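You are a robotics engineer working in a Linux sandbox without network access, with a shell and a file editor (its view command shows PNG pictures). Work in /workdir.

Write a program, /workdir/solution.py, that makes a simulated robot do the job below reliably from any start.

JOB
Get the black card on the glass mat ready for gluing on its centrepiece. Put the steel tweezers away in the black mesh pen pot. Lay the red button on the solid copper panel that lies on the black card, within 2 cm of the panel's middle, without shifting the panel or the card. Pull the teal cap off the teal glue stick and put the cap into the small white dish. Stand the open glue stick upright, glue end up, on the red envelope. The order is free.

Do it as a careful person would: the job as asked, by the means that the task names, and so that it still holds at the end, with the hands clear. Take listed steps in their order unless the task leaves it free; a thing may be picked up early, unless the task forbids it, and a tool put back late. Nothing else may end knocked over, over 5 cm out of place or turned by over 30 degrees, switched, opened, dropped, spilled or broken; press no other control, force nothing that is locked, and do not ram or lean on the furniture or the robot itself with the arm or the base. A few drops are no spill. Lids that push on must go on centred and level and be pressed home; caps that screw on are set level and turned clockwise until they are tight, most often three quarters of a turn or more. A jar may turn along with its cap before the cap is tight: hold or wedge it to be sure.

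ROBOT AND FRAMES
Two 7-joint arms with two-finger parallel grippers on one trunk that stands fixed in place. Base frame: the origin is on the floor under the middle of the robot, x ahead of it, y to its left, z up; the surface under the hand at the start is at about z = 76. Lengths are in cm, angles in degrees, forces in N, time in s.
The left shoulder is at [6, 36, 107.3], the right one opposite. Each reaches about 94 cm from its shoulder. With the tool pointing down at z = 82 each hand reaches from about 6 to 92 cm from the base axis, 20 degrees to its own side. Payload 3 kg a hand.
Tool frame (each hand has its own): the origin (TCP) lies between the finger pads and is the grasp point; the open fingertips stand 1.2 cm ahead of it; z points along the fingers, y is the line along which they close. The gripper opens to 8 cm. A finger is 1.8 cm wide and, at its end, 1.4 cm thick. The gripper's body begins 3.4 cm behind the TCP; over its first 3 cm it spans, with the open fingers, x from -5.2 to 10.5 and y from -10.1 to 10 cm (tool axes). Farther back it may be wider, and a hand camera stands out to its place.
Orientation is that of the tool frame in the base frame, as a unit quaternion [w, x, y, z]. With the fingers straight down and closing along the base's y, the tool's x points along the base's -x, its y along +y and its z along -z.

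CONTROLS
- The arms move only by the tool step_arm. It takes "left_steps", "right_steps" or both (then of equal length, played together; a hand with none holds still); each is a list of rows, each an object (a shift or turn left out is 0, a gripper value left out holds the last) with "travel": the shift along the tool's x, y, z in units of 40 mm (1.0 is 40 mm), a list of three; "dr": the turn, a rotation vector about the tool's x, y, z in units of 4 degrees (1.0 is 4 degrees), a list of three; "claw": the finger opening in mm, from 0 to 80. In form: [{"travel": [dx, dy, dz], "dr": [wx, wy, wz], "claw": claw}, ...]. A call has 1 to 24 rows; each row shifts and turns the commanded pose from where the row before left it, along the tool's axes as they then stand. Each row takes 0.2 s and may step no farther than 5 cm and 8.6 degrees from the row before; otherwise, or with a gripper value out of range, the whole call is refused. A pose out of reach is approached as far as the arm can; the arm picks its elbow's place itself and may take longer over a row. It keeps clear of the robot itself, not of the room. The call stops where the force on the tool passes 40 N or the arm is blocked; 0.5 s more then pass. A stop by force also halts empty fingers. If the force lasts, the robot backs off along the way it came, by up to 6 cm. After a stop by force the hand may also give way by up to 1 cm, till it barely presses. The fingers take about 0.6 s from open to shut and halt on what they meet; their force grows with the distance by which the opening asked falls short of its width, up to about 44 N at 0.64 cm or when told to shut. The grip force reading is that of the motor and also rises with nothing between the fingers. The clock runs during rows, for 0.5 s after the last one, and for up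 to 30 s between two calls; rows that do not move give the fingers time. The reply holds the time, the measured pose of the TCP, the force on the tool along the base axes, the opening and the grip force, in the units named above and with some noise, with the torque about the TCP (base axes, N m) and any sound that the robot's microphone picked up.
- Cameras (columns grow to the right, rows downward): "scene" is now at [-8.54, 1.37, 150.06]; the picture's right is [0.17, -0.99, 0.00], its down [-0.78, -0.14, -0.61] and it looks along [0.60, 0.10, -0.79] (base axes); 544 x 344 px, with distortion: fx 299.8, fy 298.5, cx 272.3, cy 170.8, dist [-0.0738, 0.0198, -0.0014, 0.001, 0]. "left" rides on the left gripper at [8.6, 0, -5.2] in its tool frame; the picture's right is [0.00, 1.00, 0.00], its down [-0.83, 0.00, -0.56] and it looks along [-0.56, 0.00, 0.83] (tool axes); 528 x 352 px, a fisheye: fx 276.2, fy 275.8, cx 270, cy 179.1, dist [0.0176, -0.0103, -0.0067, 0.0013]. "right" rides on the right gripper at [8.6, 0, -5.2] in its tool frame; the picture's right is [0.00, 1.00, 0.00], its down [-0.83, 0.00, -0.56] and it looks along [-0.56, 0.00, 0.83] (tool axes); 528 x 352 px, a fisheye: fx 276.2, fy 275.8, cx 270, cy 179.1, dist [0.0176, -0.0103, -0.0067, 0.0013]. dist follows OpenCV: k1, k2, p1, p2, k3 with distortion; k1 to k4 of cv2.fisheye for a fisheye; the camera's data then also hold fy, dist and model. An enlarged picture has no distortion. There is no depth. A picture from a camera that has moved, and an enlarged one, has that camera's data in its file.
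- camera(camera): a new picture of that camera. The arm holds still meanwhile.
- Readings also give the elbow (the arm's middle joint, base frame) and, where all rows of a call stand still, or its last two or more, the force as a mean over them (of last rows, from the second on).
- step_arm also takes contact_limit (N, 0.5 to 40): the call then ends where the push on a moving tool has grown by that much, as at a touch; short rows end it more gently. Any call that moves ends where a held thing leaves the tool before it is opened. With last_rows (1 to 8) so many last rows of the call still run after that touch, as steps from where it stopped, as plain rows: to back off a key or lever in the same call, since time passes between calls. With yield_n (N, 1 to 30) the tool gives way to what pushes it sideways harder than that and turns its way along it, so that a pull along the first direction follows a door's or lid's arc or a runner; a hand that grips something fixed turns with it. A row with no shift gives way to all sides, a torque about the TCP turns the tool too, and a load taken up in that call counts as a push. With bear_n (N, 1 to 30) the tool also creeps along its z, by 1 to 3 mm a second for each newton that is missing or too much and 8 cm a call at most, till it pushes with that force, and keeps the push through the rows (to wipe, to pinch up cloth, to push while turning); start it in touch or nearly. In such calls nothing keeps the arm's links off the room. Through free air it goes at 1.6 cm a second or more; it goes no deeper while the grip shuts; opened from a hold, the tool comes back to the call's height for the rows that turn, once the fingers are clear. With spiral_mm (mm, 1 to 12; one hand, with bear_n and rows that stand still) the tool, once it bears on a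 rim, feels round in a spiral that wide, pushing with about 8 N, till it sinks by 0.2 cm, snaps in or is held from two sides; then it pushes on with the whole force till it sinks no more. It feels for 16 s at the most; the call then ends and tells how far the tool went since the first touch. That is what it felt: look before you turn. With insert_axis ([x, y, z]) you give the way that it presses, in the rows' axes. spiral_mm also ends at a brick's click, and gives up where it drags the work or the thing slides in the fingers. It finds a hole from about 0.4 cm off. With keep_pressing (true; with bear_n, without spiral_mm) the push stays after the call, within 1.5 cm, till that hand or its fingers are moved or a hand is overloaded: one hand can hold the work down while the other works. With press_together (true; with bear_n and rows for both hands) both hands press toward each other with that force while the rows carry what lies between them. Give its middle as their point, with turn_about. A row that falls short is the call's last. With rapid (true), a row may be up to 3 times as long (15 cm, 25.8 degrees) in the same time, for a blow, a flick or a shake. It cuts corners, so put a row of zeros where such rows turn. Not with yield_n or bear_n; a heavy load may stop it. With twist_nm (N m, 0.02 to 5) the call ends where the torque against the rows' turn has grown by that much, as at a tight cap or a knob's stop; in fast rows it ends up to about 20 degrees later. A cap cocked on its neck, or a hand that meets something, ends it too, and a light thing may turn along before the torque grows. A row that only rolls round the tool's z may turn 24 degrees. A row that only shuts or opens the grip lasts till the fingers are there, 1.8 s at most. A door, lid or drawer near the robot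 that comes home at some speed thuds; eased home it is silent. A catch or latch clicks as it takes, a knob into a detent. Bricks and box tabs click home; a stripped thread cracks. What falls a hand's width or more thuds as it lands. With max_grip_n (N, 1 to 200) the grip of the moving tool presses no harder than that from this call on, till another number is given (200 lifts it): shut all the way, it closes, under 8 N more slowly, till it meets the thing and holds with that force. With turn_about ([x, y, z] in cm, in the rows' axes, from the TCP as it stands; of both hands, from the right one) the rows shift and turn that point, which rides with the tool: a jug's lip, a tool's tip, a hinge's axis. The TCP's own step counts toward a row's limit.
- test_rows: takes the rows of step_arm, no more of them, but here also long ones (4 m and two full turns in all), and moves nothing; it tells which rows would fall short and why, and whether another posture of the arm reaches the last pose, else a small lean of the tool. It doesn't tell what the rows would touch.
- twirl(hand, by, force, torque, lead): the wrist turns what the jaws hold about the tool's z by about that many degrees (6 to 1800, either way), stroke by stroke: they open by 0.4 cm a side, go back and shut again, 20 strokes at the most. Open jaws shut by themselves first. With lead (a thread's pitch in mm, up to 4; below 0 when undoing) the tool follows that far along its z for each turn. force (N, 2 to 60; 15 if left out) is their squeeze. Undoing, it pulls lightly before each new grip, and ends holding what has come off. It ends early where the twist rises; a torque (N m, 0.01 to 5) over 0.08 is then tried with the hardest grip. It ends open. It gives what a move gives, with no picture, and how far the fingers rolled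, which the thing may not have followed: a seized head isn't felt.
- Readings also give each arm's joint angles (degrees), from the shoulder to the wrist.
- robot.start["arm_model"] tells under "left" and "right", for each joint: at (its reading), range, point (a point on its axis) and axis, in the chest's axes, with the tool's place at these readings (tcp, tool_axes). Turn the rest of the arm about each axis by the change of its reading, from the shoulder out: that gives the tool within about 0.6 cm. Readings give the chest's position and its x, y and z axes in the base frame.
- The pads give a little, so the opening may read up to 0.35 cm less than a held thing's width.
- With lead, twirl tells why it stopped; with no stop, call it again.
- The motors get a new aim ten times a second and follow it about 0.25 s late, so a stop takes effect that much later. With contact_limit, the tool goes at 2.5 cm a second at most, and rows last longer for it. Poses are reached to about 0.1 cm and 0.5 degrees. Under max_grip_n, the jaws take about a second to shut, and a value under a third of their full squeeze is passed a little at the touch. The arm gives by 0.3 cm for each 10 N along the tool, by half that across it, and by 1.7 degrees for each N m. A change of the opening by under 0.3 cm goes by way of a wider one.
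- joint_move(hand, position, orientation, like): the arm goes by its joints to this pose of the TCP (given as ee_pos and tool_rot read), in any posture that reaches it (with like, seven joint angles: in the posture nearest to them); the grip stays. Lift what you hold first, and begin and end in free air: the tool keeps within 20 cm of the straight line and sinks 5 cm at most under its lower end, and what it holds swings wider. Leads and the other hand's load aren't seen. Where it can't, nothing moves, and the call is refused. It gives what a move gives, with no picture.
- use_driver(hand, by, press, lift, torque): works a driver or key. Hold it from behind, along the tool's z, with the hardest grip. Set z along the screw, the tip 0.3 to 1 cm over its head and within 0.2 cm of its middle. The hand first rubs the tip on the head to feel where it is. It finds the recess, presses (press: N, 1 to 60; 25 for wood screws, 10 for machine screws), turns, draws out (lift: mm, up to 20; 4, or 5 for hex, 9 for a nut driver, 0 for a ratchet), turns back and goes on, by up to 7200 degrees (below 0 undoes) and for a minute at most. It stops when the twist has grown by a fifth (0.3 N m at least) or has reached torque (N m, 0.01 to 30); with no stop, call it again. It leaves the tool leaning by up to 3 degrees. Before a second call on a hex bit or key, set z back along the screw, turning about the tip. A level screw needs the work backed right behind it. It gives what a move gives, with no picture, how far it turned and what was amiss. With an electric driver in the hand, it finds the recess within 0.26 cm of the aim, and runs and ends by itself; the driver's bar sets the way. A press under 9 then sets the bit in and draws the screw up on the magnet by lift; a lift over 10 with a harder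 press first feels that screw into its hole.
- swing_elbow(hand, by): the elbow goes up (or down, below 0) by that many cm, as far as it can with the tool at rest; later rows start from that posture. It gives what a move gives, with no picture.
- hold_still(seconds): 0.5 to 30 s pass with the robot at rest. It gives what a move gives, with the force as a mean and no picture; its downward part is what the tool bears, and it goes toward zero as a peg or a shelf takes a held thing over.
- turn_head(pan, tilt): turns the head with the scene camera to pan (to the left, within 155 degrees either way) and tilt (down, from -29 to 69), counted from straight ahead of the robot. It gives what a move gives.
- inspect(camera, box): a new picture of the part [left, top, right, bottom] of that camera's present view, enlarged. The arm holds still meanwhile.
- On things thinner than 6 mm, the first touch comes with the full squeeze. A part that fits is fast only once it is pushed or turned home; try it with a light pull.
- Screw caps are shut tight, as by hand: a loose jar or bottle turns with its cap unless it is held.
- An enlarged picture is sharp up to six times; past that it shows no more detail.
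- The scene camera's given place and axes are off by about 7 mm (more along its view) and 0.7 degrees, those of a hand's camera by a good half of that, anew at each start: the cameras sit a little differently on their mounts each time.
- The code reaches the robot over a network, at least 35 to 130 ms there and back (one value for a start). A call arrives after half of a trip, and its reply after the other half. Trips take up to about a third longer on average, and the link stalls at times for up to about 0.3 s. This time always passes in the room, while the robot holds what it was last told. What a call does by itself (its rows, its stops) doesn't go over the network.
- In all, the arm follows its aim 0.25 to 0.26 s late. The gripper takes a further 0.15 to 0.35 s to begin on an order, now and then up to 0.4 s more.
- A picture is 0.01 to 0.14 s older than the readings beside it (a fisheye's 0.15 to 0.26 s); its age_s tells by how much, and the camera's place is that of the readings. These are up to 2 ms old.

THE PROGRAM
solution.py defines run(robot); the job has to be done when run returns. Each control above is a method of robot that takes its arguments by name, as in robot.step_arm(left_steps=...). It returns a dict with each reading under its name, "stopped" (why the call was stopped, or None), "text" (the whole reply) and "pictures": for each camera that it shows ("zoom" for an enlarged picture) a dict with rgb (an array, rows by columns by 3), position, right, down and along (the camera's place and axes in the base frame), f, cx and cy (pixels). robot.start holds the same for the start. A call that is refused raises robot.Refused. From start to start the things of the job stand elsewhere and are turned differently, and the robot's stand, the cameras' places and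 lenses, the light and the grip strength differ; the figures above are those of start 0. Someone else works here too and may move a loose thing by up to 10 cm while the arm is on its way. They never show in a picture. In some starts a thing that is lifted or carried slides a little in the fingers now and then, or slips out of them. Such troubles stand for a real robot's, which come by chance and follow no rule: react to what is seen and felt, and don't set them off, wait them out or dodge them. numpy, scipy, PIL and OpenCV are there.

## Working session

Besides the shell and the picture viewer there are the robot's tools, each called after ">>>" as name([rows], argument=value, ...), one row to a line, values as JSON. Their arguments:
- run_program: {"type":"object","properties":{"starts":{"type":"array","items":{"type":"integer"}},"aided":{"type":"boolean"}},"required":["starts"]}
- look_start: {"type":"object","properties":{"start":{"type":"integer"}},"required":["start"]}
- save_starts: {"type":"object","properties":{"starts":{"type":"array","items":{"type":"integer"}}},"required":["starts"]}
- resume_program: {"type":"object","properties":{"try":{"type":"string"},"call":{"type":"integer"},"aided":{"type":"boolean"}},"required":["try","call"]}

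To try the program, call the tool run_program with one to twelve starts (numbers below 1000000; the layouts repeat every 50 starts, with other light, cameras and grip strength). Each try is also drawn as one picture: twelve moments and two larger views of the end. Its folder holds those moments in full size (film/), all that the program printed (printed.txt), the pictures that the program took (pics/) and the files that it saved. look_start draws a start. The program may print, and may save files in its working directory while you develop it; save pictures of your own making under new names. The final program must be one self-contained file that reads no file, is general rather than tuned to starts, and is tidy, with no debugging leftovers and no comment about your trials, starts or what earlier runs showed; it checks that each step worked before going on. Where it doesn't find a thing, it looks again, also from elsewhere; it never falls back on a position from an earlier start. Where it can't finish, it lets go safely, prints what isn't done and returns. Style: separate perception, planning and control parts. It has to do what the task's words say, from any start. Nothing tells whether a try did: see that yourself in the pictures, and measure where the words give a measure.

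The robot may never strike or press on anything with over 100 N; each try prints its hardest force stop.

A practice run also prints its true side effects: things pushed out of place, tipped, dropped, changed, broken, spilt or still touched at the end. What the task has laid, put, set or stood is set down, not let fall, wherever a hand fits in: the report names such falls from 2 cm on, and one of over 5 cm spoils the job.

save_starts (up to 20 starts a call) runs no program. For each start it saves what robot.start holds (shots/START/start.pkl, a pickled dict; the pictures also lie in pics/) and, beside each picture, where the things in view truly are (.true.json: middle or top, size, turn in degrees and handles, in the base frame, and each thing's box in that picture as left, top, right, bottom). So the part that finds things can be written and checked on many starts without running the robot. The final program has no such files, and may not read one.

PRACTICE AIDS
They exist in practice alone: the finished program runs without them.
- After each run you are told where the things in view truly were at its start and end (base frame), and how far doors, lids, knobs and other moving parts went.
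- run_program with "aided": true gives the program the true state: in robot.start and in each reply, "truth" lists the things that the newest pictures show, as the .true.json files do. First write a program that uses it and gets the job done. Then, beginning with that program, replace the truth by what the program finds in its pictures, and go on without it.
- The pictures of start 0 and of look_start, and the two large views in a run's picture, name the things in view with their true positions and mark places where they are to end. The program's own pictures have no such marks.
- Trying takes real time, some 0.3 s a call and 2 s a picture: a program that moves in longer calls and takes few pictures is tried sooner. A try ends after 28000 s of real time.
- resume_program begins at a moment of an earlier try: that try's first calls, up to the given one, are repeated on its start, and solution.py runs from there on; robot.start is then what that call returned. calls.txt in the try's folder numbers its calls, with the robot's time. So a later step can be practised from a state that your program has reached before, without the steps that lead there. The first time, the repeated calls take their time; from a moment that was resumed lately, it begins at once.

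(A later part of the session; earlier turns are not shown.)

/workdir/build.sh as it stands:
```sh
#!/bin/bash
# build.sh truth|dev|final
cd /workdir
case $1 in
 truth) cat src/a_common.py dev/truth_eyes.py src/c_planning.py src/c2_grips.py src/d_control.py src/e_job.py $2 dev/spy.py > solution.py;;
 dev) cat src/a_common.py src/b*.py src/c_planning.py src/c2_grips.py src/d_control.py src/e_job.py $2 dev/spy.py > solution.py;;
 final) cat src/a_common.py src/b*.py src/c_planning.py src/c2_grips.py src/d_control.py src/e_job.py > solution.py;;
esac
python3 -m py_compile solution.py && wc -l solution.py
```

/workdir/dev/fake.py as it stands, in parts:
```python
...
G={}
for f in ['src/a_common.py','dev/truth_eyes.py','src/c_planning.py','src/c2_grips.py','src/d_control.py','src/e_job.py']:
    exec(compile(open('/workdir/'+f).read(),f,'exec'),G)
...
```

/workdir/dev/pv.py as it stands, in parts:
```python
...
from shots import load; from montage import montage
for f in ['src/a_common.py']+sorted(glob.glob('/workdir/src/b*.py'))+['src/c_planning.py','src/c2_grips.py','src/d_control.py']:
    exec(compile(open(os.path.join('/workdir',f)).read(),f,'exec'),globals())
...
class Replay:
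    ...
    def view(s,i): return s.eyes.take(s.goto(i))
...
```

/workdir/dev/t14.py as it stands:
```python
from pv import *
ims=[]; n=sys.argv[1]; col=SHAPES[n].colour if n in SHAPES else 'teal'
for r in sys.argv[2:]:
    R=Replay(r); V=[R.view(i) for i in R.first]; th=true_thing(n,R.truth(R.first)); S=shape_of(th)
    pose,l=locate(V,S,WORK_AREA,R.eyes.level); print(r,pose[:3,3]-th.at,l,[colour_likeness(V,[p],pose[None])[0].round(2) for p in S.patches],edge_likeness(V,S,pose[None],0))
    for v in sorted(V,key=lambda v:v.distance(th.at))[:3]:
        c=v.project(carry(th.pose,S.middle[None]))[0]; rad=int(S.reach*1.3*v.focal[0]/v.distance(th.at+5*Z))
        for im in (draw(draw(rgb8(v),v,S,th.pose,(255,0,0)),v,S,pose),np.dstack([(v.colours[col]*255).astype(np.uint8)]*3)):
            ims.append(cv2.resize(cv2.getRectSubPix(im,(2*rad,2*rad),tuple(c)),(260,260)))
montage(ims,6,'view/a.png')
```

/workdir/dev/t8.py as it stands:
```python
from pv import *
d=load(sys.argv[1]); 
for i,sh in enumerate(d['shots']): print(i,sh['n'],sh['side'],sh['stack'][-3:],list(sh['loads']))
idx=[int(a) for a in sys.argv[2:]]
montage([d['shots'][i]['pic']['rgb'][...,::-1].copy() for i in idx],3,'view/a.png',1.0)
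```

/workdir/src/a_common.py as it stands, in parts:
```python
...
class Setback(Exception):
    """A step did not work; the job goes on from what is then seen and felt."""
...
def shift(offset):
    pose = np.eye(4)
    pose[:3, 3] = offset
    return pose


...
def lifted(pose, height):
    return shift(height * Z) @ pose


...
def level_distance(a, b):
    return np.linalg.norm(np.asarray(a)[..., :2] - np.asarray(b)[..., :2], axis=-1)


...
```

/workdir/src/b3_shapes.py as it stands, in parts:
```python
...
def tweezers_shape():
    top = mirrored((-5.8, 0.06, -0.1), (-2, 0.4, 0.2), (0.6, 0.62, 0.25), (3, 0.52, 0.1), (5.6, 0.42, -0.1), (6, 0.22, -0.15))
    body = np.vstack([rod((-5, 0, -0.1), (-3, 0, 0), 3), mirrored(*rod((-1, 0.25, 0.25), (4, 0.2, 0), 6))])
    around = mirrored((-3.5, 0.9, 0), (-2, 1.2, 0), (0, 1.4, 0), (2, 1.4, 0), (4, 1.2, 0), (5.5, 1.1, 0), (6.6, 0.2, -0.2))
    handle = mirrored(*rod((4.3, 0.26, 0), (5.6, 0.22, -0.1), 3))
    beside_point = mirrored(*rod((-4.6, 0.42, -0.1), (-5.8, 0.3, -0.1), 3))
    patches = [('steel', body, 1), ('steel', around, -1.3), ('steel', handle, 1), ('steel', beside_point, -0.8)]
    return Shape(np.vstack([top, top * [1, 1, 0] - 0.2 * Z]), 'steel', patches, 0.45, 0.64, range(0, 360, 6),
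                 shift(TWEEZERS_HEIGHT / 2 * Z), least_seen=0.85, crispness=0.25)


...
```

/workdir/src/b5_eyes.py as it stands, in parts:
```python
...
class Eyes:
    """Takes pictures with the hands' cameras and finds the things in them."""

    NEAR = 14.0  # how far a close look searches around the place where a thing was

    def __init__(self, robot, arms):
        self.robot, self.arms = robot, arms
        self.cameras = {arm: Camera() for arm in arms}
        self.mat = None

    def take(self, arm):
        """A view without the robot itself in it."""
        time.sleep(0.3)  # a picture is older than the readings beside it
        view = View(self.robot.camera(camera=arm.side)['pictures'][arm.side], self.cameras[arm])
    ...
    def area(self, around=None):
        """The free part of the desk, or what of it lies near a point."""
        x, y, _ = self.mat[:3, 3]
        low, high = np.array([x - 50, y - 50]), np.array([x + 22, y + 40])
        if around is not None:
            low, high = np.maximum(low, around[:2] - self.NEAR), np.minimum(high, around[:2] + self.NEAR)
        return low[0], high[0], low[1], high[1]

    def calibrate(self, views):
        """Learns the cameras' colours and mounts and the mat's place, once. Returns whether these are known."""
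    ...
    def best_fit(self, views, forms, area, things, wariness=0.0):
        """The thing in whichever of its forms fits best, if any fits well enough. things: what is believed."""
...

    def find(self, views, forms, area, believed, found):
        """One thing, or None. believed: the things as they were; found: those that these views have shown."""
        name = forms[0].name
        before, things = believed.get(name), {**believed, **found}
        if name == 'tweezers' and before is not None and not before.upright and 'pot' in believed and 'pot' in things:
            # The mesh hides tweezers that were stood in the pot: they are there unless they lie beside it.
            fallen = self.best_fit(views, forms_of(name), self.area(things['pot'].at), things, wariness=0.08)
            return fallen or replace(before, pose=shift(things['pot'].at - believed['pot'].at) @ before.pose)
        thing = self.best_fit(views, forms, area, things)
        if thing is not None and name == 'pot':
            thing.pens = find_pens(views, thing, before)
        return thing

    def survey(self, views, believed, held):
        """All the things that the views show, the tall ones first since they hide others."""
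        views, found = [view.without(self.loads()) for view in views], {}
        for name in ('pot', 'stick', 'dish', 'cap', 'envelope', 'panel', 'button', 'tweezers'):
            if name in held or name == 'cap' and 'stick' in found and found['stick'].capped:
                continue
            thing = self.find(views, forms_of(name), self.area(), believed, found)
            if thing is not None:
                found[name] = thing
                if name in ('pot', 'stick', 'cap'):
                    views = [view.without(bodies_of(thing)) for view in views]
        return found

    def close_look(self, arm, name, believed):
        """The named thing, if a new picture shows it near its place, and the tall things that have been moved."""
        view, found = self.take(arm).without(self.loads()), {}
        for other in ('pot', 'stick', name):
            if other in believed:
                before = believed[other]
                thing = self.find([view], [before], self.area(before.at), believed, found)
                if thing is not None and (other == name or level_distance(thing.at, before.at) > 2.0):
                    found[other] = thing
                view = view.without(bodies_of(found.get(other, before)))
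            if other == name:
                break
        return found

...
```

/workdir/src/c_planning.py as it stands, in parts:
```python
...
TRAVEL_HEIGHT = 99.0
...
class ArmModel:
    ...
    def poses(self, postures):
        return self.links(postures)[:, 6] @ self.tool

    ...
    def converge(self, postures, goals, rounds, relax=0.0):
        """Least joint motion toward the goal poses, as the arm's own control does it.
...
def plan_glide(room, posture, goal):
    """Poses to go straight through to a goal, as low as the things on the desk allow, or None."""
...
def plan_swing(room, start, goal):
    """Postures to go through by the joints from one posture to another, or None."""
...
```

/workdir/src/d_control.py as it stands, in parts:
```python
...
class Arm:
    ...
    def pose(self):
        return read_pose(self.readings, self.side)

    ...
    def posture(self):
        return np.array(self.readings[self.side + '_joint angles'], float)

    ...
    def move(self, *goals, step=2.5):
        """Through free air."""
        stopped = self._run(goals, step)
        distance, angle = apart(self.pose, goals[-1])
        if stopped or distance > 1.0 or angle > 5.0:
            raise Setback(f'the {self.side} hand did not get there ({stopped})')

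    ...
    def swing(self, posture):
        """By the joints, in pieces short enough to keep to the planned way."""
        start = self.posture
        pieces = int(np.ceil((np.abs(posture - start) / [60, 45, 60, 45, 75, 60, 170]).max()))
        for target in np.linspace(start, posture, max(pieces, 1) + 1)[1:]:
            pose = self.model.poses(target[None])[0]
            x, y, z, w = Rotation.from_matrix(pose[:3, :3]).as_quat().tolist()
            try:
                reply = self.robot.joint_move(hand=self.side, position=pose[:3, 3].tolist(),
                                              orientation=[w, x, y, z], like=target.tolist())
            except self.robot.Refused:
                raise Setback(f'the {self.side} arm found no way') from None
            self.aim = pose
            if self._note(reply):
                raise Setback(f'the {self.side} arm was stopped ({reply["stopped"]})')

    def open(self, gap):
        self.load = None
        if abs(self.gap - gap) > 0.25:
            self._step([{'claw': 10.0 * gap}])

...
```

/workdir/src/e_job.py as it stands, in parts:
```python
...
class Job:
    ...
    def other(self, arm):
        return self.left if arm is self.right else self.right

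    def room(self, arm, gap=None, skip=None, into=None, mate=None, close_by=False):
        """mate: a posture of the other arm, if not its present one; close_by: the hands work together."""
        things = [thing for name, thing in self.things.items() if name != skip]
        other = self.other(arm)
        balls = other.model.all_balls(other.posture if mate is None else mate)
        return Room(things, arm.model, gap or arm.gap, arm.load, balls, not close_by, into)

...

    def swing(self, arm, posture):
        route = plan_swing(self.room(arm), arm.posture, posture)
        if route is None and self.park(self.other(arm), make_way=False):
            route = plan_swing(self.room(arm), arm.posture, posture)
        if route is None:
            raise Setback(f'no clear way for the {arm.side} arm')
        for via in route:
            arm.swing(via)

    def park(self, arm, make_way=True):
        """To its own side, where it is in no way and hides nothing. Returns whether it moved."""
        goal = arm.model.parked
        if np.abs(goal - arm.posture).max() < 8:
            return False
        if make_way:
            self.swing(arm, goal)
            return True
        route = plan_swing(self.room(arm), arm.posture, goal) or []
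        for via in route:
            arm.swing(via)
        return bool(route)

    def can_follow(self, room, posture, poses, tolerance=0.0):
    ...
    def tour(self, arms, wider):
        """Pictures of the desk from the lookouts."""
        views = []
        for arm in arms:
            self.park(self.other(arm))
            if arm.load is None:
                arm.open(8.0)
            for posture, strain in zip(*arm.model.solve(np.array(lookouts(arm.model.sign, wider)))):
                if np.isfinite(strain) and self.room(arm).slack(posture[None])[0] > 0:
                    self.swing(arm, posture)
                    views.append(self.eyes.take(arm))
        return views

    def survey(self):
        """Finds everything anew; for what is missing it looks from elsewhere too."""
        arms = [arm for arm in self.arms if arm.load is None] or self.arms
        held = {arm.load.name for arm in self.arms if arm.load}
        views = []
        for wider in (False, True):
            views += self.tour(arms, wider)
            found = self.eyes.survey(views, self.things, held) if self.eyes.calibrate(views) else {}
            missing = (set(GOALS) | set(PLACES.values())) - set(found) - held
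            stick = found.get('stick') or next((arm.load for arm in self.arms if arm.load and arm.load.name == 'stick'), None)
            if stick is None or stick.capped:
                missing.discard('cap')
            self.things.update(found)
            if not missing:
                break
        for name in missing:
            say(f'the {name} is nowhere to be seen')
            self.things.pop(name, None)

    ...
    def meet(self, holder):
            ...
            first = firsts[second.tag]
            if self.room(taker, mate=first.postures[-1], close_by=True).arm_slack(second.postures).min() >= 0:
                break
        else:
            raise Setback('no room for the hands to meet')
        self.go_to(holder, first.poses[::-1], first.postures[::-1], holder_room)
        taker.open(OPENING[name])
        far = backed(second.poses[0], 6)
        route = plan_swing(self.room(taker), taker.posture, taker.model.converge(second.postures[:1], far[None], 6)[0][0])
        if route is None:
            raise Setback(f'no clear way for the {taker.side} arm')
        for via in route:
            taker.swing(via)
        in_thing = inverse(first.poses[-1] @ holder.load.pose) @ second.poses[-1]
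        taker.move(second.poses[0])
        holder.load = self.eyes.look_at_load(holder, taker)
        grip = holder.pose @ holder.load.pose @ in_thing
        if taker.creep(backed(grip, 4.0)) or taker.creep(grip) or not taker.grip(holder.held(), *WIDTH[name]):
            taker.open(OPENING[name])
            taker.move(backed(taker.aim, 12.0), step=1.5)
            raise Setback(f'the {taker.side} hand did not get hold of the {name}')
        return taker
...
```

```bash
cd /workdir && cat src/c_planning.py
```

```text
# ======================================================================================
# Planning
# ======================================================================================

HAND_POINTS = np.vstack([box_points(low, high, 2.0) for low, high in HAND_BOXES])
HAND_BALLS = np.array([[0, y, -7.5, 4.2] for y in (-7.5, -3.7, 0, 3.7, 7.5)]
                      + [[0, 0, -1.5, 3.2], [9, 0, -6.8, 2.0], [-4, 0, -6.5, 2.6]])
HEADROOM, HEADROOM_FROM = 131.0, 52.0  # desk lamps hang over the far part of the desk
TRAVEL_HEIGHT = 99.0
OVER_ALL = DESK + PEN_LENGTH  # higher than anything that may have been moved into the way
POINTING_DOWN = frame((0, 0, 0), -Z, -X)


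class ArmModel:
    """Kinematics and bulk of one arm. Postures come in stacks of shape (n, 7)."""

    EASY = np.array([15.0, 5.0, 10.0, 120.0, 0.0, 65.0, -45.0])
    STIFFNESS = np.array([0.5, 0.6, 1.0, 0.1, 0.25, 0.4, 0.08])
    LIMIT_MARGIN, LEAST_ELBOW_BEND = 5.0, 36.0

    def __init__(self, model, chest):
        self.zero = np.array(model['at'], float)
        limits = np.array(model['range'], float)
        self.low, self.high = limits[:, 0] + self.LIMIT_MARGIN, limits[:, 1] - self.LIMIT_MARGIN
        self.low[3] = self.LEAST_ELBOW_BEND
        self.points = np.array(model['point'], float) + chest
        self.axes = unit(model['axis'])
        self.cross = np.array([np.cross(np.eye(3), axis) for axis in self.axes])
        tool_axes = np.array(model['tool_axes'], float)
        self.tool = frame(np.array(model['tcp']) + chest, tool_axes[2], tool_axes[0])
        self.shoulder = self.points[0]
        self.sign = np.sign(self.shoulder[1])
        self.ball_links, self.ball_points, self.ball_radii = self._bulk()
        self.parked = self.solve((shift((36, 54 * self.sign, TRAVEL_HEIGHT + 1)) @ POINTING_DOWN)[None])[0][0]

    def _bulk(self):
        """Balls that cover the arm from the upper arm to the wrist, and the link of each."""
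        shoulder, elbow, wrist = self.points[1], self.points[3], self.points[5]
        forearm = self.axes[4] * np.sign(self.axes[4] @ (wrist - elbow))
        inward = self.axes[5] * -np.sign(self.axes[5][1]) * self.sign
        balls = [(2, shoulder + (elbow - shoulder) * share, 7.0) for share in (0.35, 0.65)]
        balls += [(3, elbow + self.axes[3] * offset, 7.0) for offset in (-5, 5)]
        balls += [(4, wrist - forearm * back, 6.3) for back in (34, 28, 22)]
        balls += [(4, wrist - forearm * back + inward * offset, 5.2)
                  for back, offset in ((18, 4.5), (12, 7), (6, 8), (0, 8), (0, 4))]
        balls += [(5, wrist, 5.6)]
        balls += [(6, carry(self.tool, np.array([[0, 0, z]]))[0], 4.7) for z in (-14, -17.5, -21, -24.5)]
        return tuple(np.array(column) for column in zip(*balls))

    def links(self, postures):
        angles = np.radians(postures - self.zero)[..., None, None]
        rotations = np.eye(3) + np.sin(angles) * self.cross + (1 - np.cos(angles)) * (self.cross @ self.cross)
        links = np.zeros(postures.shape + (4, 4))
        links[..., :3, :3] = rotations
        links[..., :3, 3] = self.points - (rotations @ self.points[..., None])[..., 0]
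        links[..., 3, 3] = 1
        for joint in range(1, 7):
            links[:, joint] = links[:, joint - 1] @ links[:, joint]
        return links

    def poses(self, postures):
        return self.links(postures)[:, 6] @ self.tool

    def balls(self, postures):
        links = self.links(postures)[:, self.ball_links]
        return (links[..., :3, :3] @ self.ball_points[..., None])[..., 0] + links[..., :3, 3]

    def all_balls(self, posture):
        """Arm and hand in one posture, as rows of x, y, z, radius."""
        hand = carry(self.poses(posture[None])[0], HAND_BALLS[:, :3])
        return np.c_[np.vstack([self.balls(posture[None])[0], hand]), np.r_[self.ball_radii, HAND_BALLS[:, 3]]]

    def strain(self, postures):
        """How awkward postures are: far from the easy one, or near a joint's limit."""
        room = np.minimum(postures - self.low, self.high - postures)
        return (self.STIFFNESS * ((postures - self.EASY) / 90) ** 2 + np.maximum(0, 1 - room / 15) ** 2).sum(-1)

    def converge(self, postures, goals, rounds, relax=0.0):
        """Least joint motion toward the goal poses, as the arm's own control does it.

        With relax, the spare freedom is used to ease the posture. Returns the postures and
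        which of them reach their goal.
        """
        for step in range(rounds + 1):
            links = self.links(postures)
            tools = links[:, 6] @ self.tool
            swing = Rotation.from_matrix(goals[:, :3, :3] @ np.swapaxes(tools[:, :3, :3], 1, 2)).as_rotvec()
            error = np.c_[(goals[:, :3, 3] - tools[:, :3, 3]) / 100, swing]
            if step == rounds:
                return postures, np.abs(error * [4, 4, 4, 1, 1, 1]).max(1) < 0.004
            axes = (links[..., :3, :3] @ self.axes[..., None])[..., 0]
            points = (links[..., :3, :3] @ self.points[..., None])[..., 0] + links[..., :3, 3]
            jacobian_t = np.concatenate([np.cross(axes, tools[:, None, :3, 3] - points) / 100, axes], 2)
            jacobian = np.swapaxes(jacobian_t, 1, 2)
            ease = np.zeros_like(postures)
            if relax and step < rounds - 4:
                pushed = np.maximum(0, self.low + 15 - postures) - np.maximum(0, postures - self.high + 15)
                ease = np.radians(relax * (self.STIFFNESS * (self.EASY - postures) + 3 * pushed))
            wanted = error[..., None] - jacobian @ ease[..., None]
            change = np.degrees(ease + (jacobian_t @ np.linalg.solve(jacobian @ jacobian_t + 1e-4 * np.eye(6), wanted))[..., 0])
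            change *= np.minimum(1, 25 / np.maximum(np.abs(change).max(1, keepdims=True), 1e-9))
            postures = np.clip(postures + change, self.low, self.high)

    def solve(self, goals):
        """The easiest posture for each goal pose, and its strain (infinite if out of reach)."""
        seeds = np.array([[20, 15, 10, 115, roll, 60, twist] for roll in (-90, 0, 90) for twist in (-150, -45, 60)], float)
        postures, reached = self.converge(np.tile(seeds, (len(goals), 1)), np.repeat(goals, len(seeds), 0), 32, relax=0.3)
        strain = np.where(reached, self.strain(postures), np.inf).reshape(len(goals), -1)
        best = strain.argmin(1)
        rows = np.arange(len(goals))
        return postures.reshape(len(goals), -1, 7)[rows, best], strain[rows, best]

    def follow(self, postures, paths):
        """Postures along paths of poses (n, k, 4, 4), and which paths can be followed."""
        steps, followed = [], np.ones(len(postures), bool)
        for k in range(paths.shape[1]):
            postures, reached = self.converge(postures, paths[:, k], 3)
            followed &= reached
            steps.append(postures)
        return np.stack(steps, 1), followed


def path_through(poses, counts):
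    """Straight ways through poses, each cut into so many pieces; the first pose is included."""
    legs = [between(a, b, np.arange(1, n + 1) / n) for a, b, n in zip(poses, poses[1:], counts)]
    return np.concatenate([poses[0][None]] + legs)


def piece_counts(poses, length=2.0, angle=8.0):
    return [int(max(1, *np.ceil(np.divide(apart(a, b), (length, angle))))) for a, b in zip(poses, poses[1:])]


class Room:
    """What one arm has to keep clear of. Slack is the clearance left beyond the needed margin."""

    HAND_MARGIN, FINGER_MARGIN, ARM_MARGIN = 0.7, 0.3, 2.0

    def __init__(self, things, model, gap, load=None, other=None, other_hand=True, into=None):
        """load: the held thing in the tool frame; other: the other arm's balls; into: a vessel to be entered."""
        self.model, self.things, self.other, self.into = model, things, other, into
        self.other_hand = other_hand
        fingers = np.vstack([box_points(low, high, 1.5) for low, high in finger_boxes(gap)])
        self.tips = np.c_[fingers, np.zeros(len(fingers))]
        if load is not None:
            balls = load.balls()
            self.tips = np.vstack([self.tips, np.c_[carry(load.pose, balls[:, :3]), balls[:, 3]]])

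    def distance(self, points, enter=False):
        """Distance from points to the nearest standing thing."""
        nearest = np.full(points.shape[:-1], 50.0)
        for thing in self.things:
            if thing.name in ('pot', 'dish'):
                radius, height = (POT_RADIUS, POT_HEIGHT) if thing.name == 'pot' else (DISH_RADIUS, DISH_HEIGHT)
                out, above = level_distance(points, thing.at) - radius, points[..., 2] - thing.at[2] - height
                if enter and thing.name == self.into:
                    out = np.maximum(out, -out - (0.5 if thing.name == 'pot' else 1.5))
                nearest = np.minimum(nearest, np.hypot(np.maximum(out, 0), np.maximum(above, 0)) + np.minimum(np.maximum(out, above), 0))
                for foot, top in thing.pens:
                    nearest = np.minimum(nearest, distance_to_rod(points, foot, top) - PEN_RADIUS - 0.15)
            elif thing.name in ('stick', 'cap', 'tweezers', 'button'):
                balls = thing.balls()
                ends = carry(thing.pose, balls[[0, len(balls) // 2 if thing.name == 'button' else -1], :3])
                nearest = np.minimum(nearest, distance_to_rod(points, *ends) - balls[:, 3].max() - 0.2)
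        return nearest

    def hand_slack(self, poses):
        """Slack of the hand and its load to things, and of the hand's body to the desk."""
        body, tips = carry(poses, HAND_POINTS), carry(poses, self.tips[:, :3])
        to_things = np.minimum(self.distance(body).min(-1) - self.HAND_MARGIN,
                               (self.distance(tips, enter=True) - self.tips[:, 3]).min(-1) - self.FINGER_MARGIN)
        return to_things, body[..., 2].min(-1) - MAT - 0.3

    def lowest(self, poses):
        tips = (carry(poses, self.tips[:, :3])[..., 2] - self.tips[:, 3]).min(-1)
        return np.minimum(tips, carry(poses, HAND_POINTS)[..., 2].min(-1))

    def arm_slack(self, postures):
        """Slack of the arm to things, desk, lamps, the trunk and the other arm."""
        model = self.model
        arm, radii = model.balls(postures), model.ball_radii
        hand = carry(model.poses(postures), HAND_BALLS[:, :3])
        slack = np.minimum(self.distance(arm), arm[..., 2] - MAT) - radii - self.ARM_MARGIN
        to_lamps = np.hypot(np.maximum(0, HEADROOM - arm[..., 2]), np.maximum(0, HEADROOM_FROM - arm[..., 0]))
        slack = np.minimum(slack, to_lamps - radii).min(1)
        outer = model.ball_links >= 5
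        far, far_radii = np.concatenate([arm[:, outer], hand], 1), np.r_[radii[outer], HAND_BALLS[:, 3]]
        slack = np.minimum(slack, (far[..., 0] - far_radii).min(1) - model.shoulder[0])
        for base in (model.shoulder, model.shoulder * [1, -1, 1]):
            slack = np.minimum(slack, (distance_to_rod(far, base - 35 * Z, base + 4 * Z) - far_radii).min(1) - 11.0)
        if self.other is not None:
            mine, mine_radii = np.concatenate([arm, hand], 1), np.r_[radii, HAND_BALLS[:, 3]]
            gaps = np.linalg.norm(mine[:, :, None] - self.other[:, :3], axis=-1) - mine_radii[:, None] - self.other[:, 3]
            if not self.other_hand:
                gaps[:, len(radii):, len(radii):] = 50.0
            slack = np.minimum(slack, gaps.min((1, 2)) - 1.0)
        return slack

    def slack(self, postures):
        return np.minimum(np.minimum(*self.hand_slack(self.model.poses(postures))), self.arm_slack(postures))


@dataclass
class Reach:
    """Straight ways through tool poses; the last pose is where the work is done."""
    poses: list
    cost: float = 0.0
    tag: object = None
    postures: np.ndarray = None  # along the ways, once rated


def rate(reaches, room):
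    """Those reaches that the arm can do clear of everything, cheapest first."""
    if not reaches:
        return []
    model = room.model
    counts = piece_counts(reaches[0].poses, 2.5)
    paths = np.array([path_through(reach.poses, counts) for reach in reaches])
    to_things, to_desk = (np.array(part) for part in zip(*(np.min(room.hand_slack(path), 1) for path in paths)))
    costs = np.array([reach.cost for reach in reaches]) + 0.5 * np.maximum(0, 2.5 - to_things) ** 2
    index = np.flatnonzero((to_things >= 0) & (to_desk >= 0))
    index = index[np.argsort(costs[index], kind='stable')][:240]
    if not len(index):
        return []
    ends, strain = model.solve(paths[index, -1])
    postures, followed = model.follow(ends, paths[index, ::-1])
    postures = postures[:, ::-1]
    slack = room.arm_slack(postures.reshape(-1, 7)).reshape(len(index), -1).min(1)
    costs = costs[index] + np.maximum(strain, model.strain(postures[:, 0])) + 0.1 * np.maximum(0, 3 - slack) ** 2
    good = np.flatnonzero(followed & (slack >= 0) & np.isfinite(costs))
    return [replace(reaches[index[i]], cost=costs[i], postures=postures[i]) for i in good[np.argsort(costs[good])]]


def way_is_clear(room, postures, spare, floor):
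    """Whether a way keeps its distance; near its ends, as much as they have is enough."""
    poses = room.model.poses(postures)
    to_things, to_desk = room.hand_slack(poses)
    travelled = np.r_[0, np.cumsum(np.linalg.norm(np.diff(poses[:, :3, 3], axis=0), axis=1))]
    for slack, wanted, slope in ((to_things, spare, 0.05 * spare), (to_desk, 0.0, 0.1),
                                 (room.arm_slack(postures), 0.0, 0.1), (room.lowest(poses), floor, 0.3)):
        near_start = slack[0] - 0.25 + slope * travelled
        near_end = slack[-1] - 0.25 + slope * (travelled[-1] - travelled)
        if (slack < np.minimum(wanted, np.minimum(near_start, near_end))).any():
            return False
    return True


def plan_retreat(room, posture, start):
    """The pose to go to from start to get away from the desk: up, back along the fingers, or both."""
    goals = [lifted(backed(start, back), rise) for back, rise in ((0, 7), (4, 4), (9, 1), (0, 3), (4, 0.5))]
    paths = np.array([path_through([start, goal], [6]) for goal in goals])
    postures, followed = room.model.follow(np.tile(posture, (len(goals), 1)), paths)
    slack = np.array([room.slack(way[1:]).min() for way in postures])
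    return goals[np.argmax(np.where(followed, np.minimum(slack, 1.5), -50) - 0.05 * np.arange(len(goals)))]


def plan_glide(room, posture, goal):
    """Poses to go straight through to a goal, as low as the things on the desk allow, or None."""
    start = room.model.poses(posture[None])[0]
    for rise in (0, 3, 6, 9, 13):
        level = max(start[2, 3], goal[2, 3]) + rise
        vias = [shift(Z * (level - pose[2, 3])) @ pose for pose in (start, goal)]
        for poses in ([start, goal],) * (rise == 0) + ([start] + vias + [goal],):
            postures, followed = room.model.follow(posture[None], path_through(poses, piece_counts(poses))[None])
            if followed[0] and way_is_clear(room, postures[0], 1.5, MAT + 1.5):
                return poses[1:], postures[0, -1]
    return None


def plan_swing(room, start, goal):
    """Postures to go through by the joints from one posture to another, or None."""
    model = room.model

    def height(posture):
        return model.poses(posture[None])[0, 2, 3]

    def adjusted(posture, floor, level=None, pull=0.0):
        """With the hand at that level, but over the floor, and pulled in toward the shoulder."""
        pose = model.poses(posture[None])[0]
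        rise = max(floor - room.lowest(pose), 0.0 if level is None else level - pose[2, 3])
        rise = min(rise, max(0.0 if level is None else -99.0, TRAVEL_HEIGHT + 3 - pose[2, 3]))
        inward = unit((model.shoulder - pose[:3, 3]) * [1, 1, 0])
        for extra in (0, 4, 8):
            moved, reached = model.converge(posture[None], (shift(Z * rise + inward * (pull + extra)) @ pose)[None], 8)
            if reached[0]:
                return moved[0]
        return posture

    def routes(least):
        yield [start, goal]
        for pull, floor, count in itertools.product((0, 12, -10), (least + 2, DESK + 22), (1, 3)):
            up, over = adjusted(start, floor), adjusted(goal, floor)
            vias = [adjusted(up + (over - up) * share, floor, height(up) + (height(over) - height(up)) * share, pull)
                    for share in np.arange(1, count + 1) / (count + 1)]
            yield [start, up] + vias + [over, goal]

    for spare, floor in ((2.0, OVER_ALL), (2.0, DESK + 7), (0.7, DESK + 4)):
        for route in routes(floor):
            legs = [np.linspace(a, b, int(np.abs(b - a).max() / 3) + 2) for a, b in zip(route, route[1:])]
            if way_is_clear(room, np.concatenate(legs), spare, floor):
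                return [b for a, b in zip(route, route[1:]) if np.abs(b - a).max() > 0.5]
    return None
```

```bash
cd /workdir && dev/py dev/t8.py 011_start21 0 3 11 | head -16 && cp view/a.png view/b.png && dev/py dev/t14.py tweezers 011_start21 011_start12
```

```text
0 5 left ['survey', 'tour', 'take'] []
1 7 left ['survey', 'tour', 'take'] []
2 10 left ['survey', 'tour', 'take'] []
3 14 right ['survey', 'tour', 'take'] []
4 16 right ['survey', 'tour', 'take'] []
5 18 right ['survey', 'tour', 'take'] []
6 21 right ['survey', 'tour', 'take'] []
7 25 left ['look_again', 'close_look', 'take'] []
8 27 left ['look_again', 'close_look', 'take'] []
9 33 left ['look_again', 'close_look', 'take'] ['left']
10 35 left ['look_again', 'close_look', 'take'] ['left']
11 41 left ['look_again', 'close_look', 'take'] []
12 48 right ['look_again', 'close_look', 'take'] []
13 50 right ['look_again', 'close_look', 'take'] []
14 59 right ['meet', 'look_at_load', 'take'] ['right']
15 60 left ['meet', 'look_at_load', 'take'] ['right']
011_start21 [-0.23 -0.43 -0.02] 0.6538685898049903 [np.float64(0.76), np.float64(0.8), np.float64(0.72), np.float64(0.93)] [0.36]
011_start12 [ 0.11 -0.02 -0.02] 0.6638035585910994 [np.float64(0.8), np.float64(0.85), np.float64(0.65), np.float64(0.87)] [0.4]
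```

View /workdir/view/b.png

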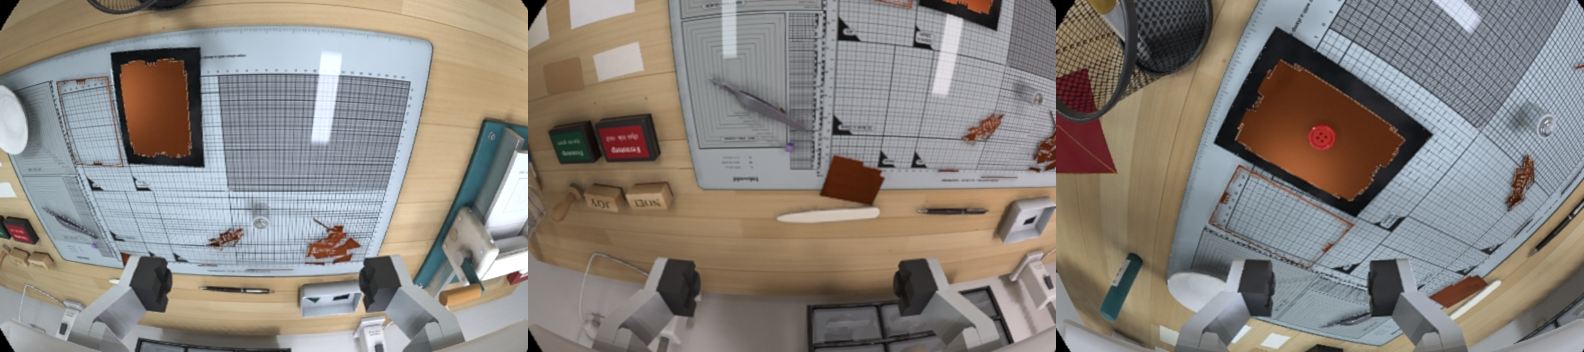

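View /workdir/view/a.png

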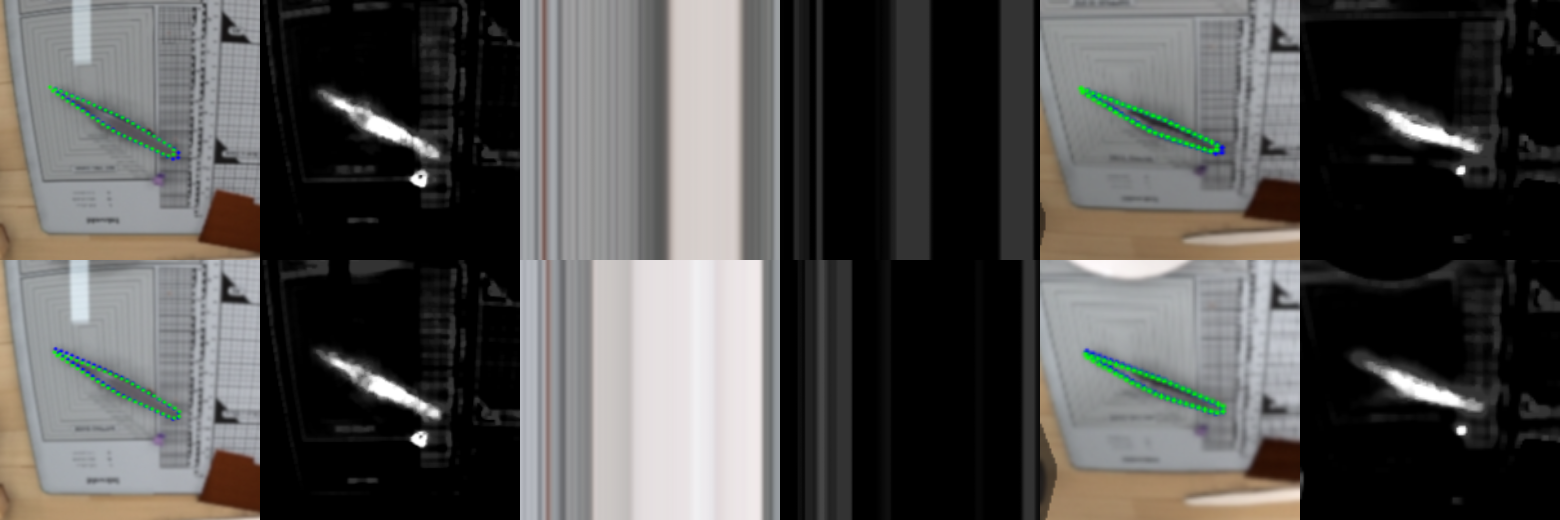

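```bash
cd /workdir && python3 - <<'E'
import re
def sub(path,a,b,n=1):
    s=open(path).read(); assert s.count(a)>=1,(path,a); open(path,'w').write(s.replace(a,b) if n==0 else s.replace(a,b,n))
p='src/b5_eyes.py'
sub(p,"""    NEAR = 14.0  # how far a close look searches around the place where a thing was
""","""    NEAR = 14.0   # how far a close look searches around the place where a thing was
    SIGHT = 22.0  # beyond this, a close look sees a thing at too flat an angle to tell its place
""")
sub(p,"""    def find(self, views, forms, area, believed, found):""","""    def find(self, views, forms, area, believed, found, wariness=0.0):""")
sub(p,"things, wariness=0.08)","things, wariness=0.1)")
sub(p,"thing = self.best_fit(views, forms, area, things)\n","thing = self.best_fit(views, forms, area, things, wariness)\n")
sub(p,'''    def survey(self, views, believed, held):
        """All the things that the views show, the tall ones first since they hide others."""''','''    def survey(self, views, believed, held, guess=False):
        """All the things that the views show, the tall ones first since they hide others.

        With guess, a poorer fit will do; a close look has to bear it out before the thing is touched.
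        """''')
sub(p,"self.area(), believed, found)","self.area(), believed, found, -0.12 * guess)")
sub(p,"""            if other in believed:
                before = believed[other]
                thing = self.find([view], [before], self.area(before.at), believed, found)
                if thing is not None and (other == name or level_distance(thing.at, before.at) > 2.0):
                    found[other] = thing
""","""            if other in believed:
                before = believed[other]
                thing = self.find([view], [before], self.area(before.at), believed, found)
                if thing is not None and (other == name or level_distance(thing.at, before.at) > 2.0
                                          and level_distance(thing.at, view.eye) < self.SIGHT):
                    found[other] = thing
""")
sub('src/b3_shapes.py',"patches, 0.45, 0.64,","patches, 0.45, 0.62,")
p='src/e_job.py'
sub(p,"""        for wider in (False, True):
            views += self.tour(arms, wider)
            found = self.eyes.survey(views, self.things, held) if self.eyes.calibrate(views) else {}
""","""        for effort in ('usual', 'wider', 'guess'):
            if effort != 'guess':
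                views += self.tour(arms, effort == 'wider')
            found = self.eyes.survey(views, self.things, held, effort == 'guess') if self.eyes.calibrate(views) else {}
""")
sub(p,"""    def swing(self, arm, posture):
        route = plan_swing(self.room(arm), arm.posture, posture)
        if route is None and self.park(self.other(arm), make_way=False):
            route = plan_swing(self.room(arm), arm.posture, posture)
        if route is None:
            raise Setback(f'no clear way for the {arm.side} arm')
        for via in route:
            arm.swing(via)

    def park(self, arm, make_way=True):
        \"\"\"To its own side, where it is in no way and hides nothing. Returns whether it moved.\"\"\"
        goal = arm.model.parked
        if np.abs(goal - arm.posture).max() < 8:
            return False
        if make_way:
            self.swing(arm, goal)
            return True
        route = plan_swing(self.room(arm), arm.posture, goal) or []
        for via in route:
            arm.swing(via)
        return bool(route)
""","""    def travel(self, arm, posture):
        \"\"\"To a posture by the joints, or else straight to its pose. Returns whether there was a way.\"\"\"
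        route = plan_swing(self.room(arm), arm.posture, posture)
        if route is not None and all(arm.swing(via) for via in route):
            return True
        glide = plan_glide(self.room(arm), arm.posture, arm.model.poses(posture[None])[0])
        if glide is None or np.abs(glide[1] - posture).max() > 45:
            return False
        arm.move(*glide[0])
        return True

    def swing(self, arm, posture):
        \"\"\"Travels to a posture; the other arm makes way if need be.\"\"\"
        mate = self.other(arm)
        if not (self.travel(arm, posture) or self.travel(mate, mate.model.parked) and self.travel(arm, posture)):
            raise Setback(f'no clear way for the {arm.side} arm')

    def park(self, arm):
        \"\"\"To its own side, where it is in no way and hides nothing.\"\"\"
        if np.abs(arm.model.parked - arm.posture).max() > 8:
            self.swing(arm, arm.model.parked)
""")
sub(p,"""        route = plan_swing(self.room(taker), taker.posture, taker.model.converge(second.postures[:1], far[None], 6)[0][0])
        if route is None:
            raise Setback(f'no clear way for the {taker.side} arm')
        for via in route:
            taker.swing(via)
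""","""        if not self.travel(taker, taker.model.converge(second.postures[:1], far[None], 6)[0][0]):
            raise Setback(f'no clear way for the {taker.side} arm')
""")
p='src/d_control.py'
sub(p,'''"""By the joints, in pieces short enough to keep to the planned way."""''','''"""By the joints, in pieces short enough to keep to the planned way. Returns whether the robot agreed."""''')
sub(p,"""                raise Setback(f'the {self.side} arm found no way') from None
""","""                return False
""")
sub(p,"""was stopped ({reply["stopped"]})')
""","""was stopped ({reply["stopped"]})')
        return True
""")
E
grep -n "make_way\|\.park(" src/*.py dev/*.py; sed -n '/def work/,/picks = /p' src/e_job.py; cat dev/fk.sh; cat dev/truth_eyes.py | sed -n '/class Eyes/,$p'
```

```text
src/e_job.py:91:            self.park(mate)
src/e_job.py:135:            self.park(self.other(arm))
    def work(self):
        for arm in self.arms:
            arm.move(shift(Z * min(0.0, TRAVEL_HEIGHT - arm.aim[2, 3])) @ arm.aim)
        picks = dict.fromkeys(GOALS, 0)
export OMP_NUM_THREADS=1; cd /workdir; a=${1:-0}; python3 dev/fake.py $(seq $a $((a+14))) > /tmp/f1.txt 2>&1 & python3 dev/fake.py $(seq $((a+15)) $((a+29))) > /tmp/f2.txt 2>&1; wait; cat /tmp/f1.txt /tmp/f2.txt | grep -v '^[0-9]* \[\] ' | cut -c1-330; cat /tmp/f1.txt /tmp/f2.txt | grep -c '^[0-9]* \[\] '
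class Eyes:
    def __init__(s,robot,arms): s.robot=robot; s.arms=arms; s.T={}
    def take(s,arm):
        rep=s.robot.camera(camera=arm.side); new={t['name']:t for t in rep['truth']}; s.T.update(new); return new
    def calibrate(s,views): pass
    def survey(s,views,things,held):
        out={n:true_thing(n,s.T) for n in TRUE_NAMES if n not in held}
        out={n:t for n,t in out.items() if t is not None}
        if 'stick' in out and out['stick'].capped or any(a.load and a.load.capped for a in s.arms): out.pop('cap',None)
        return out
    def close_look(s,arm,name,things):
        new=s.take(arm)
        return {n:true_thing(n,s.T) for n in (name,'pot') if TRUE_NAMES[n] in new}
    def look_at_load(s,holder,taker):
        s.take(holder); s.take(taker); return holder.load
```

```bash
cd /workdir && cat > dev/ed.py <<'E'
def sub(path,a,b):
    s=open(path).read(); assert s.count(a)==1,(path,s.count(a),a); open(path,'w').write(s.replace(a,b))
E
python3 - <<'E'
import sys; sys.path.insert(0,'dev')
from ed import sub
p='src/e_job.py'
sub(p,"""        for arm in self.arms:
            arm.move(shift(Z * min(0.0, TRAVEL_HEIGHT - arm.aim[2, 3])) @ arm.aim)
        picks""","        picks")
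sub(p,"""        views = []
        for arm in arms:
            self.park(self.other(arm))
""","""        for arm in self.arms:
            if arm.aim[2, 3] > TRAVEL_HEIGHT + 10:
                arm.move(lifted(arm.aim, TRAVEL_HEIGHT - arm.aim[2, 3]))  # out from between the lamps
        views = []
        for arm in arms:
            self.park(self.other(arm))
""")
sub('dev/truth_eyes.py',"def calibrate(s,views): pass","def calibrate(s,views): return True")
sub('dev/truth_eyes.py',"def survey(s,views,things,held):","def survey(s,views,things,held,guess=False):")
E
cat dev/fake.py | head -80; ./build.sh dev
```

```text
# kinematic stand-in: checks the planner on saved layouts
import pickle,time,sys,json,glob
G={}
for f in ['src/a_common.py','dev/truth_eyes.py','src/c_planning.py','src/c2_grips.py','src/d_control.py','src/e_job.py']:
    exec(compile(open('/workdir/'+f).read(),f,'exec'),G)
globals().update(G)
def truth_of(n):
    T={}
    for f in glob.glob(f'/workdir/shots/{n}/pics/*.true.json'):
        d=json.load(open(f))
        for t in (d if isinstance(d,list) else d['things']): T[t['name']]=t
    return T
class FakeRobot:
    class Refused(Exception): pass
    def __init__(s,n):
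        s.start=pickle.load(open(f'/workdir/shots/{n}/start.pkl','rb'))
class FakeArm(Arm):
    calls=0
    seen=[]
    def _set(s,q):
        FakeArm.seen.append(np.r_[q,s.model.poses(q[None])[0,0,3]])
        p=s.model.poses(q[None])[0]; x,y,z,w=Rotation.from_matrix(p[:3,:3]).as_quat()
        s.readings[s.side+'_joint angles']=q; s.readings[s.side+'_ee_pos']=p[:3,3]; s.readings[s.side+'_tool_rot']=[w,x,y,z]; s.aim=p
    def _run(s,goals,step,**o):
        FakeArm.calls+=1
        poses=[s.aim]+list(goals)
        lo,hi=s.model.low,s.model.high
        s.model.low,s.model.high=lo-4,hi+4
        q,ok=s.model.follow(s.posture[None],path_through(poses,piece_counts(poses))[None])
        s.model.low,s.model.high=lo,hi
        s._set(q[0,-1])
        if not ok[0]: print('   !! could not follow',s.side,q[0,-1],goals[-1][:3,3])
    def feel_down(s,depth): s._run([shift(-0.8*Z)@s.aim],1); return True
    def swing(s,q): FakeArm.calls+=1; s._set(q)
    def open(s,gap): s.load=None; s.readings[s.side+'_finger_gap']=gap
    def grip(s,thing,a,b):
        s.readings[s.side+'_finger_gap']=s.width=(a+b)/2; s.load=replace(thing,pose=inverse(s.pose)@thing.pose); return True
    def settle(s): pass
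class FakeEyes:
    things=None
    def __init__(s,*a): s.first=True
    def take(s,arm): return None
    def survey(s,views,things,held):
        out=dict(FakeEyes.things) if s.first else dict(things); s.first=False; return out
    def close_look(s,arm,name,things): return {name:things[name]}
    def look_at_load(s,holder,taker): return holder.load
    def calibrate(s,*a): pass
G['Arm']=FakeArm; G['Eyes']=FakeEyes
def layout(n):
    T=truth_of(n); th={k:true_thing(k,T) for k in TRUE_NAMES if k!='cap'}
    pot=th['pot']; h=heading(T['pen pot']['yaw']); m=np.cross(Z,h)
    pot.pens=[(pot.at-2.7*h+k*m+0.6*Z,pot.at+4.7*h+k*m+12.5*Z) for k in (-0.55,0.55)]
    return th
def shuffled(n):
    th=layout(n%30); rng=np.random.default_rng(n)
    if n<30: return th
    rad=dict(button=1.5,tweezers=6,pot=4.5,stick=1.6,dish=5.7,panel=8,envelope=8)
    for name in rng.choice(['button','tweezers','pot','stick','dish','envelope'],3,replace=False):
        for _ in range(50):
            d=heading(rng.uniform(0,360))*rng.uniform(3,10); t=th[name]; p=t.at+d
            if p[0]<th['panel'].at[0]-40+rad[name]+4 or p[0]>92: continue
            if all(level_distance(p,o.at)>rad[name]+rad[k]+1 for k,o in th.items() if k!=name):
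                t.pose=shift(d)@t.pose; t.pens=[(a+d,b+d) for a,b in t.pens]; break
    return th
if __name__=='__main__':
    for n in map(int,sys.argv[1:]):
        th=shuffled(n); miss=[k for k,v in th.items() if v is None]
        if miss: print(n,'missing',miss); continue
        FakeEyes.things=th; FakeArm.calls=0; FakeArm.seen=[]; t0=time.process_time(); out=[]
        G['say']=out.append
        try: G["Job"](FakeRobot(n%30)).run()
        except Setback as e: out.append("FATAL "+str(e))
        print(n,[f"{o} x{out.count(o)}" for o in dict.fromkeys(out) if not o.startswith(("holding","set the","done"))],FakeArm.calls,'calls',round(time.process_time()-t0,1),'s',np.min(FakeArm.seen,0).astype(int),np.max(FakeArm.seen,0).astype(int)[:7],flush=True)
1891 solution.py
```

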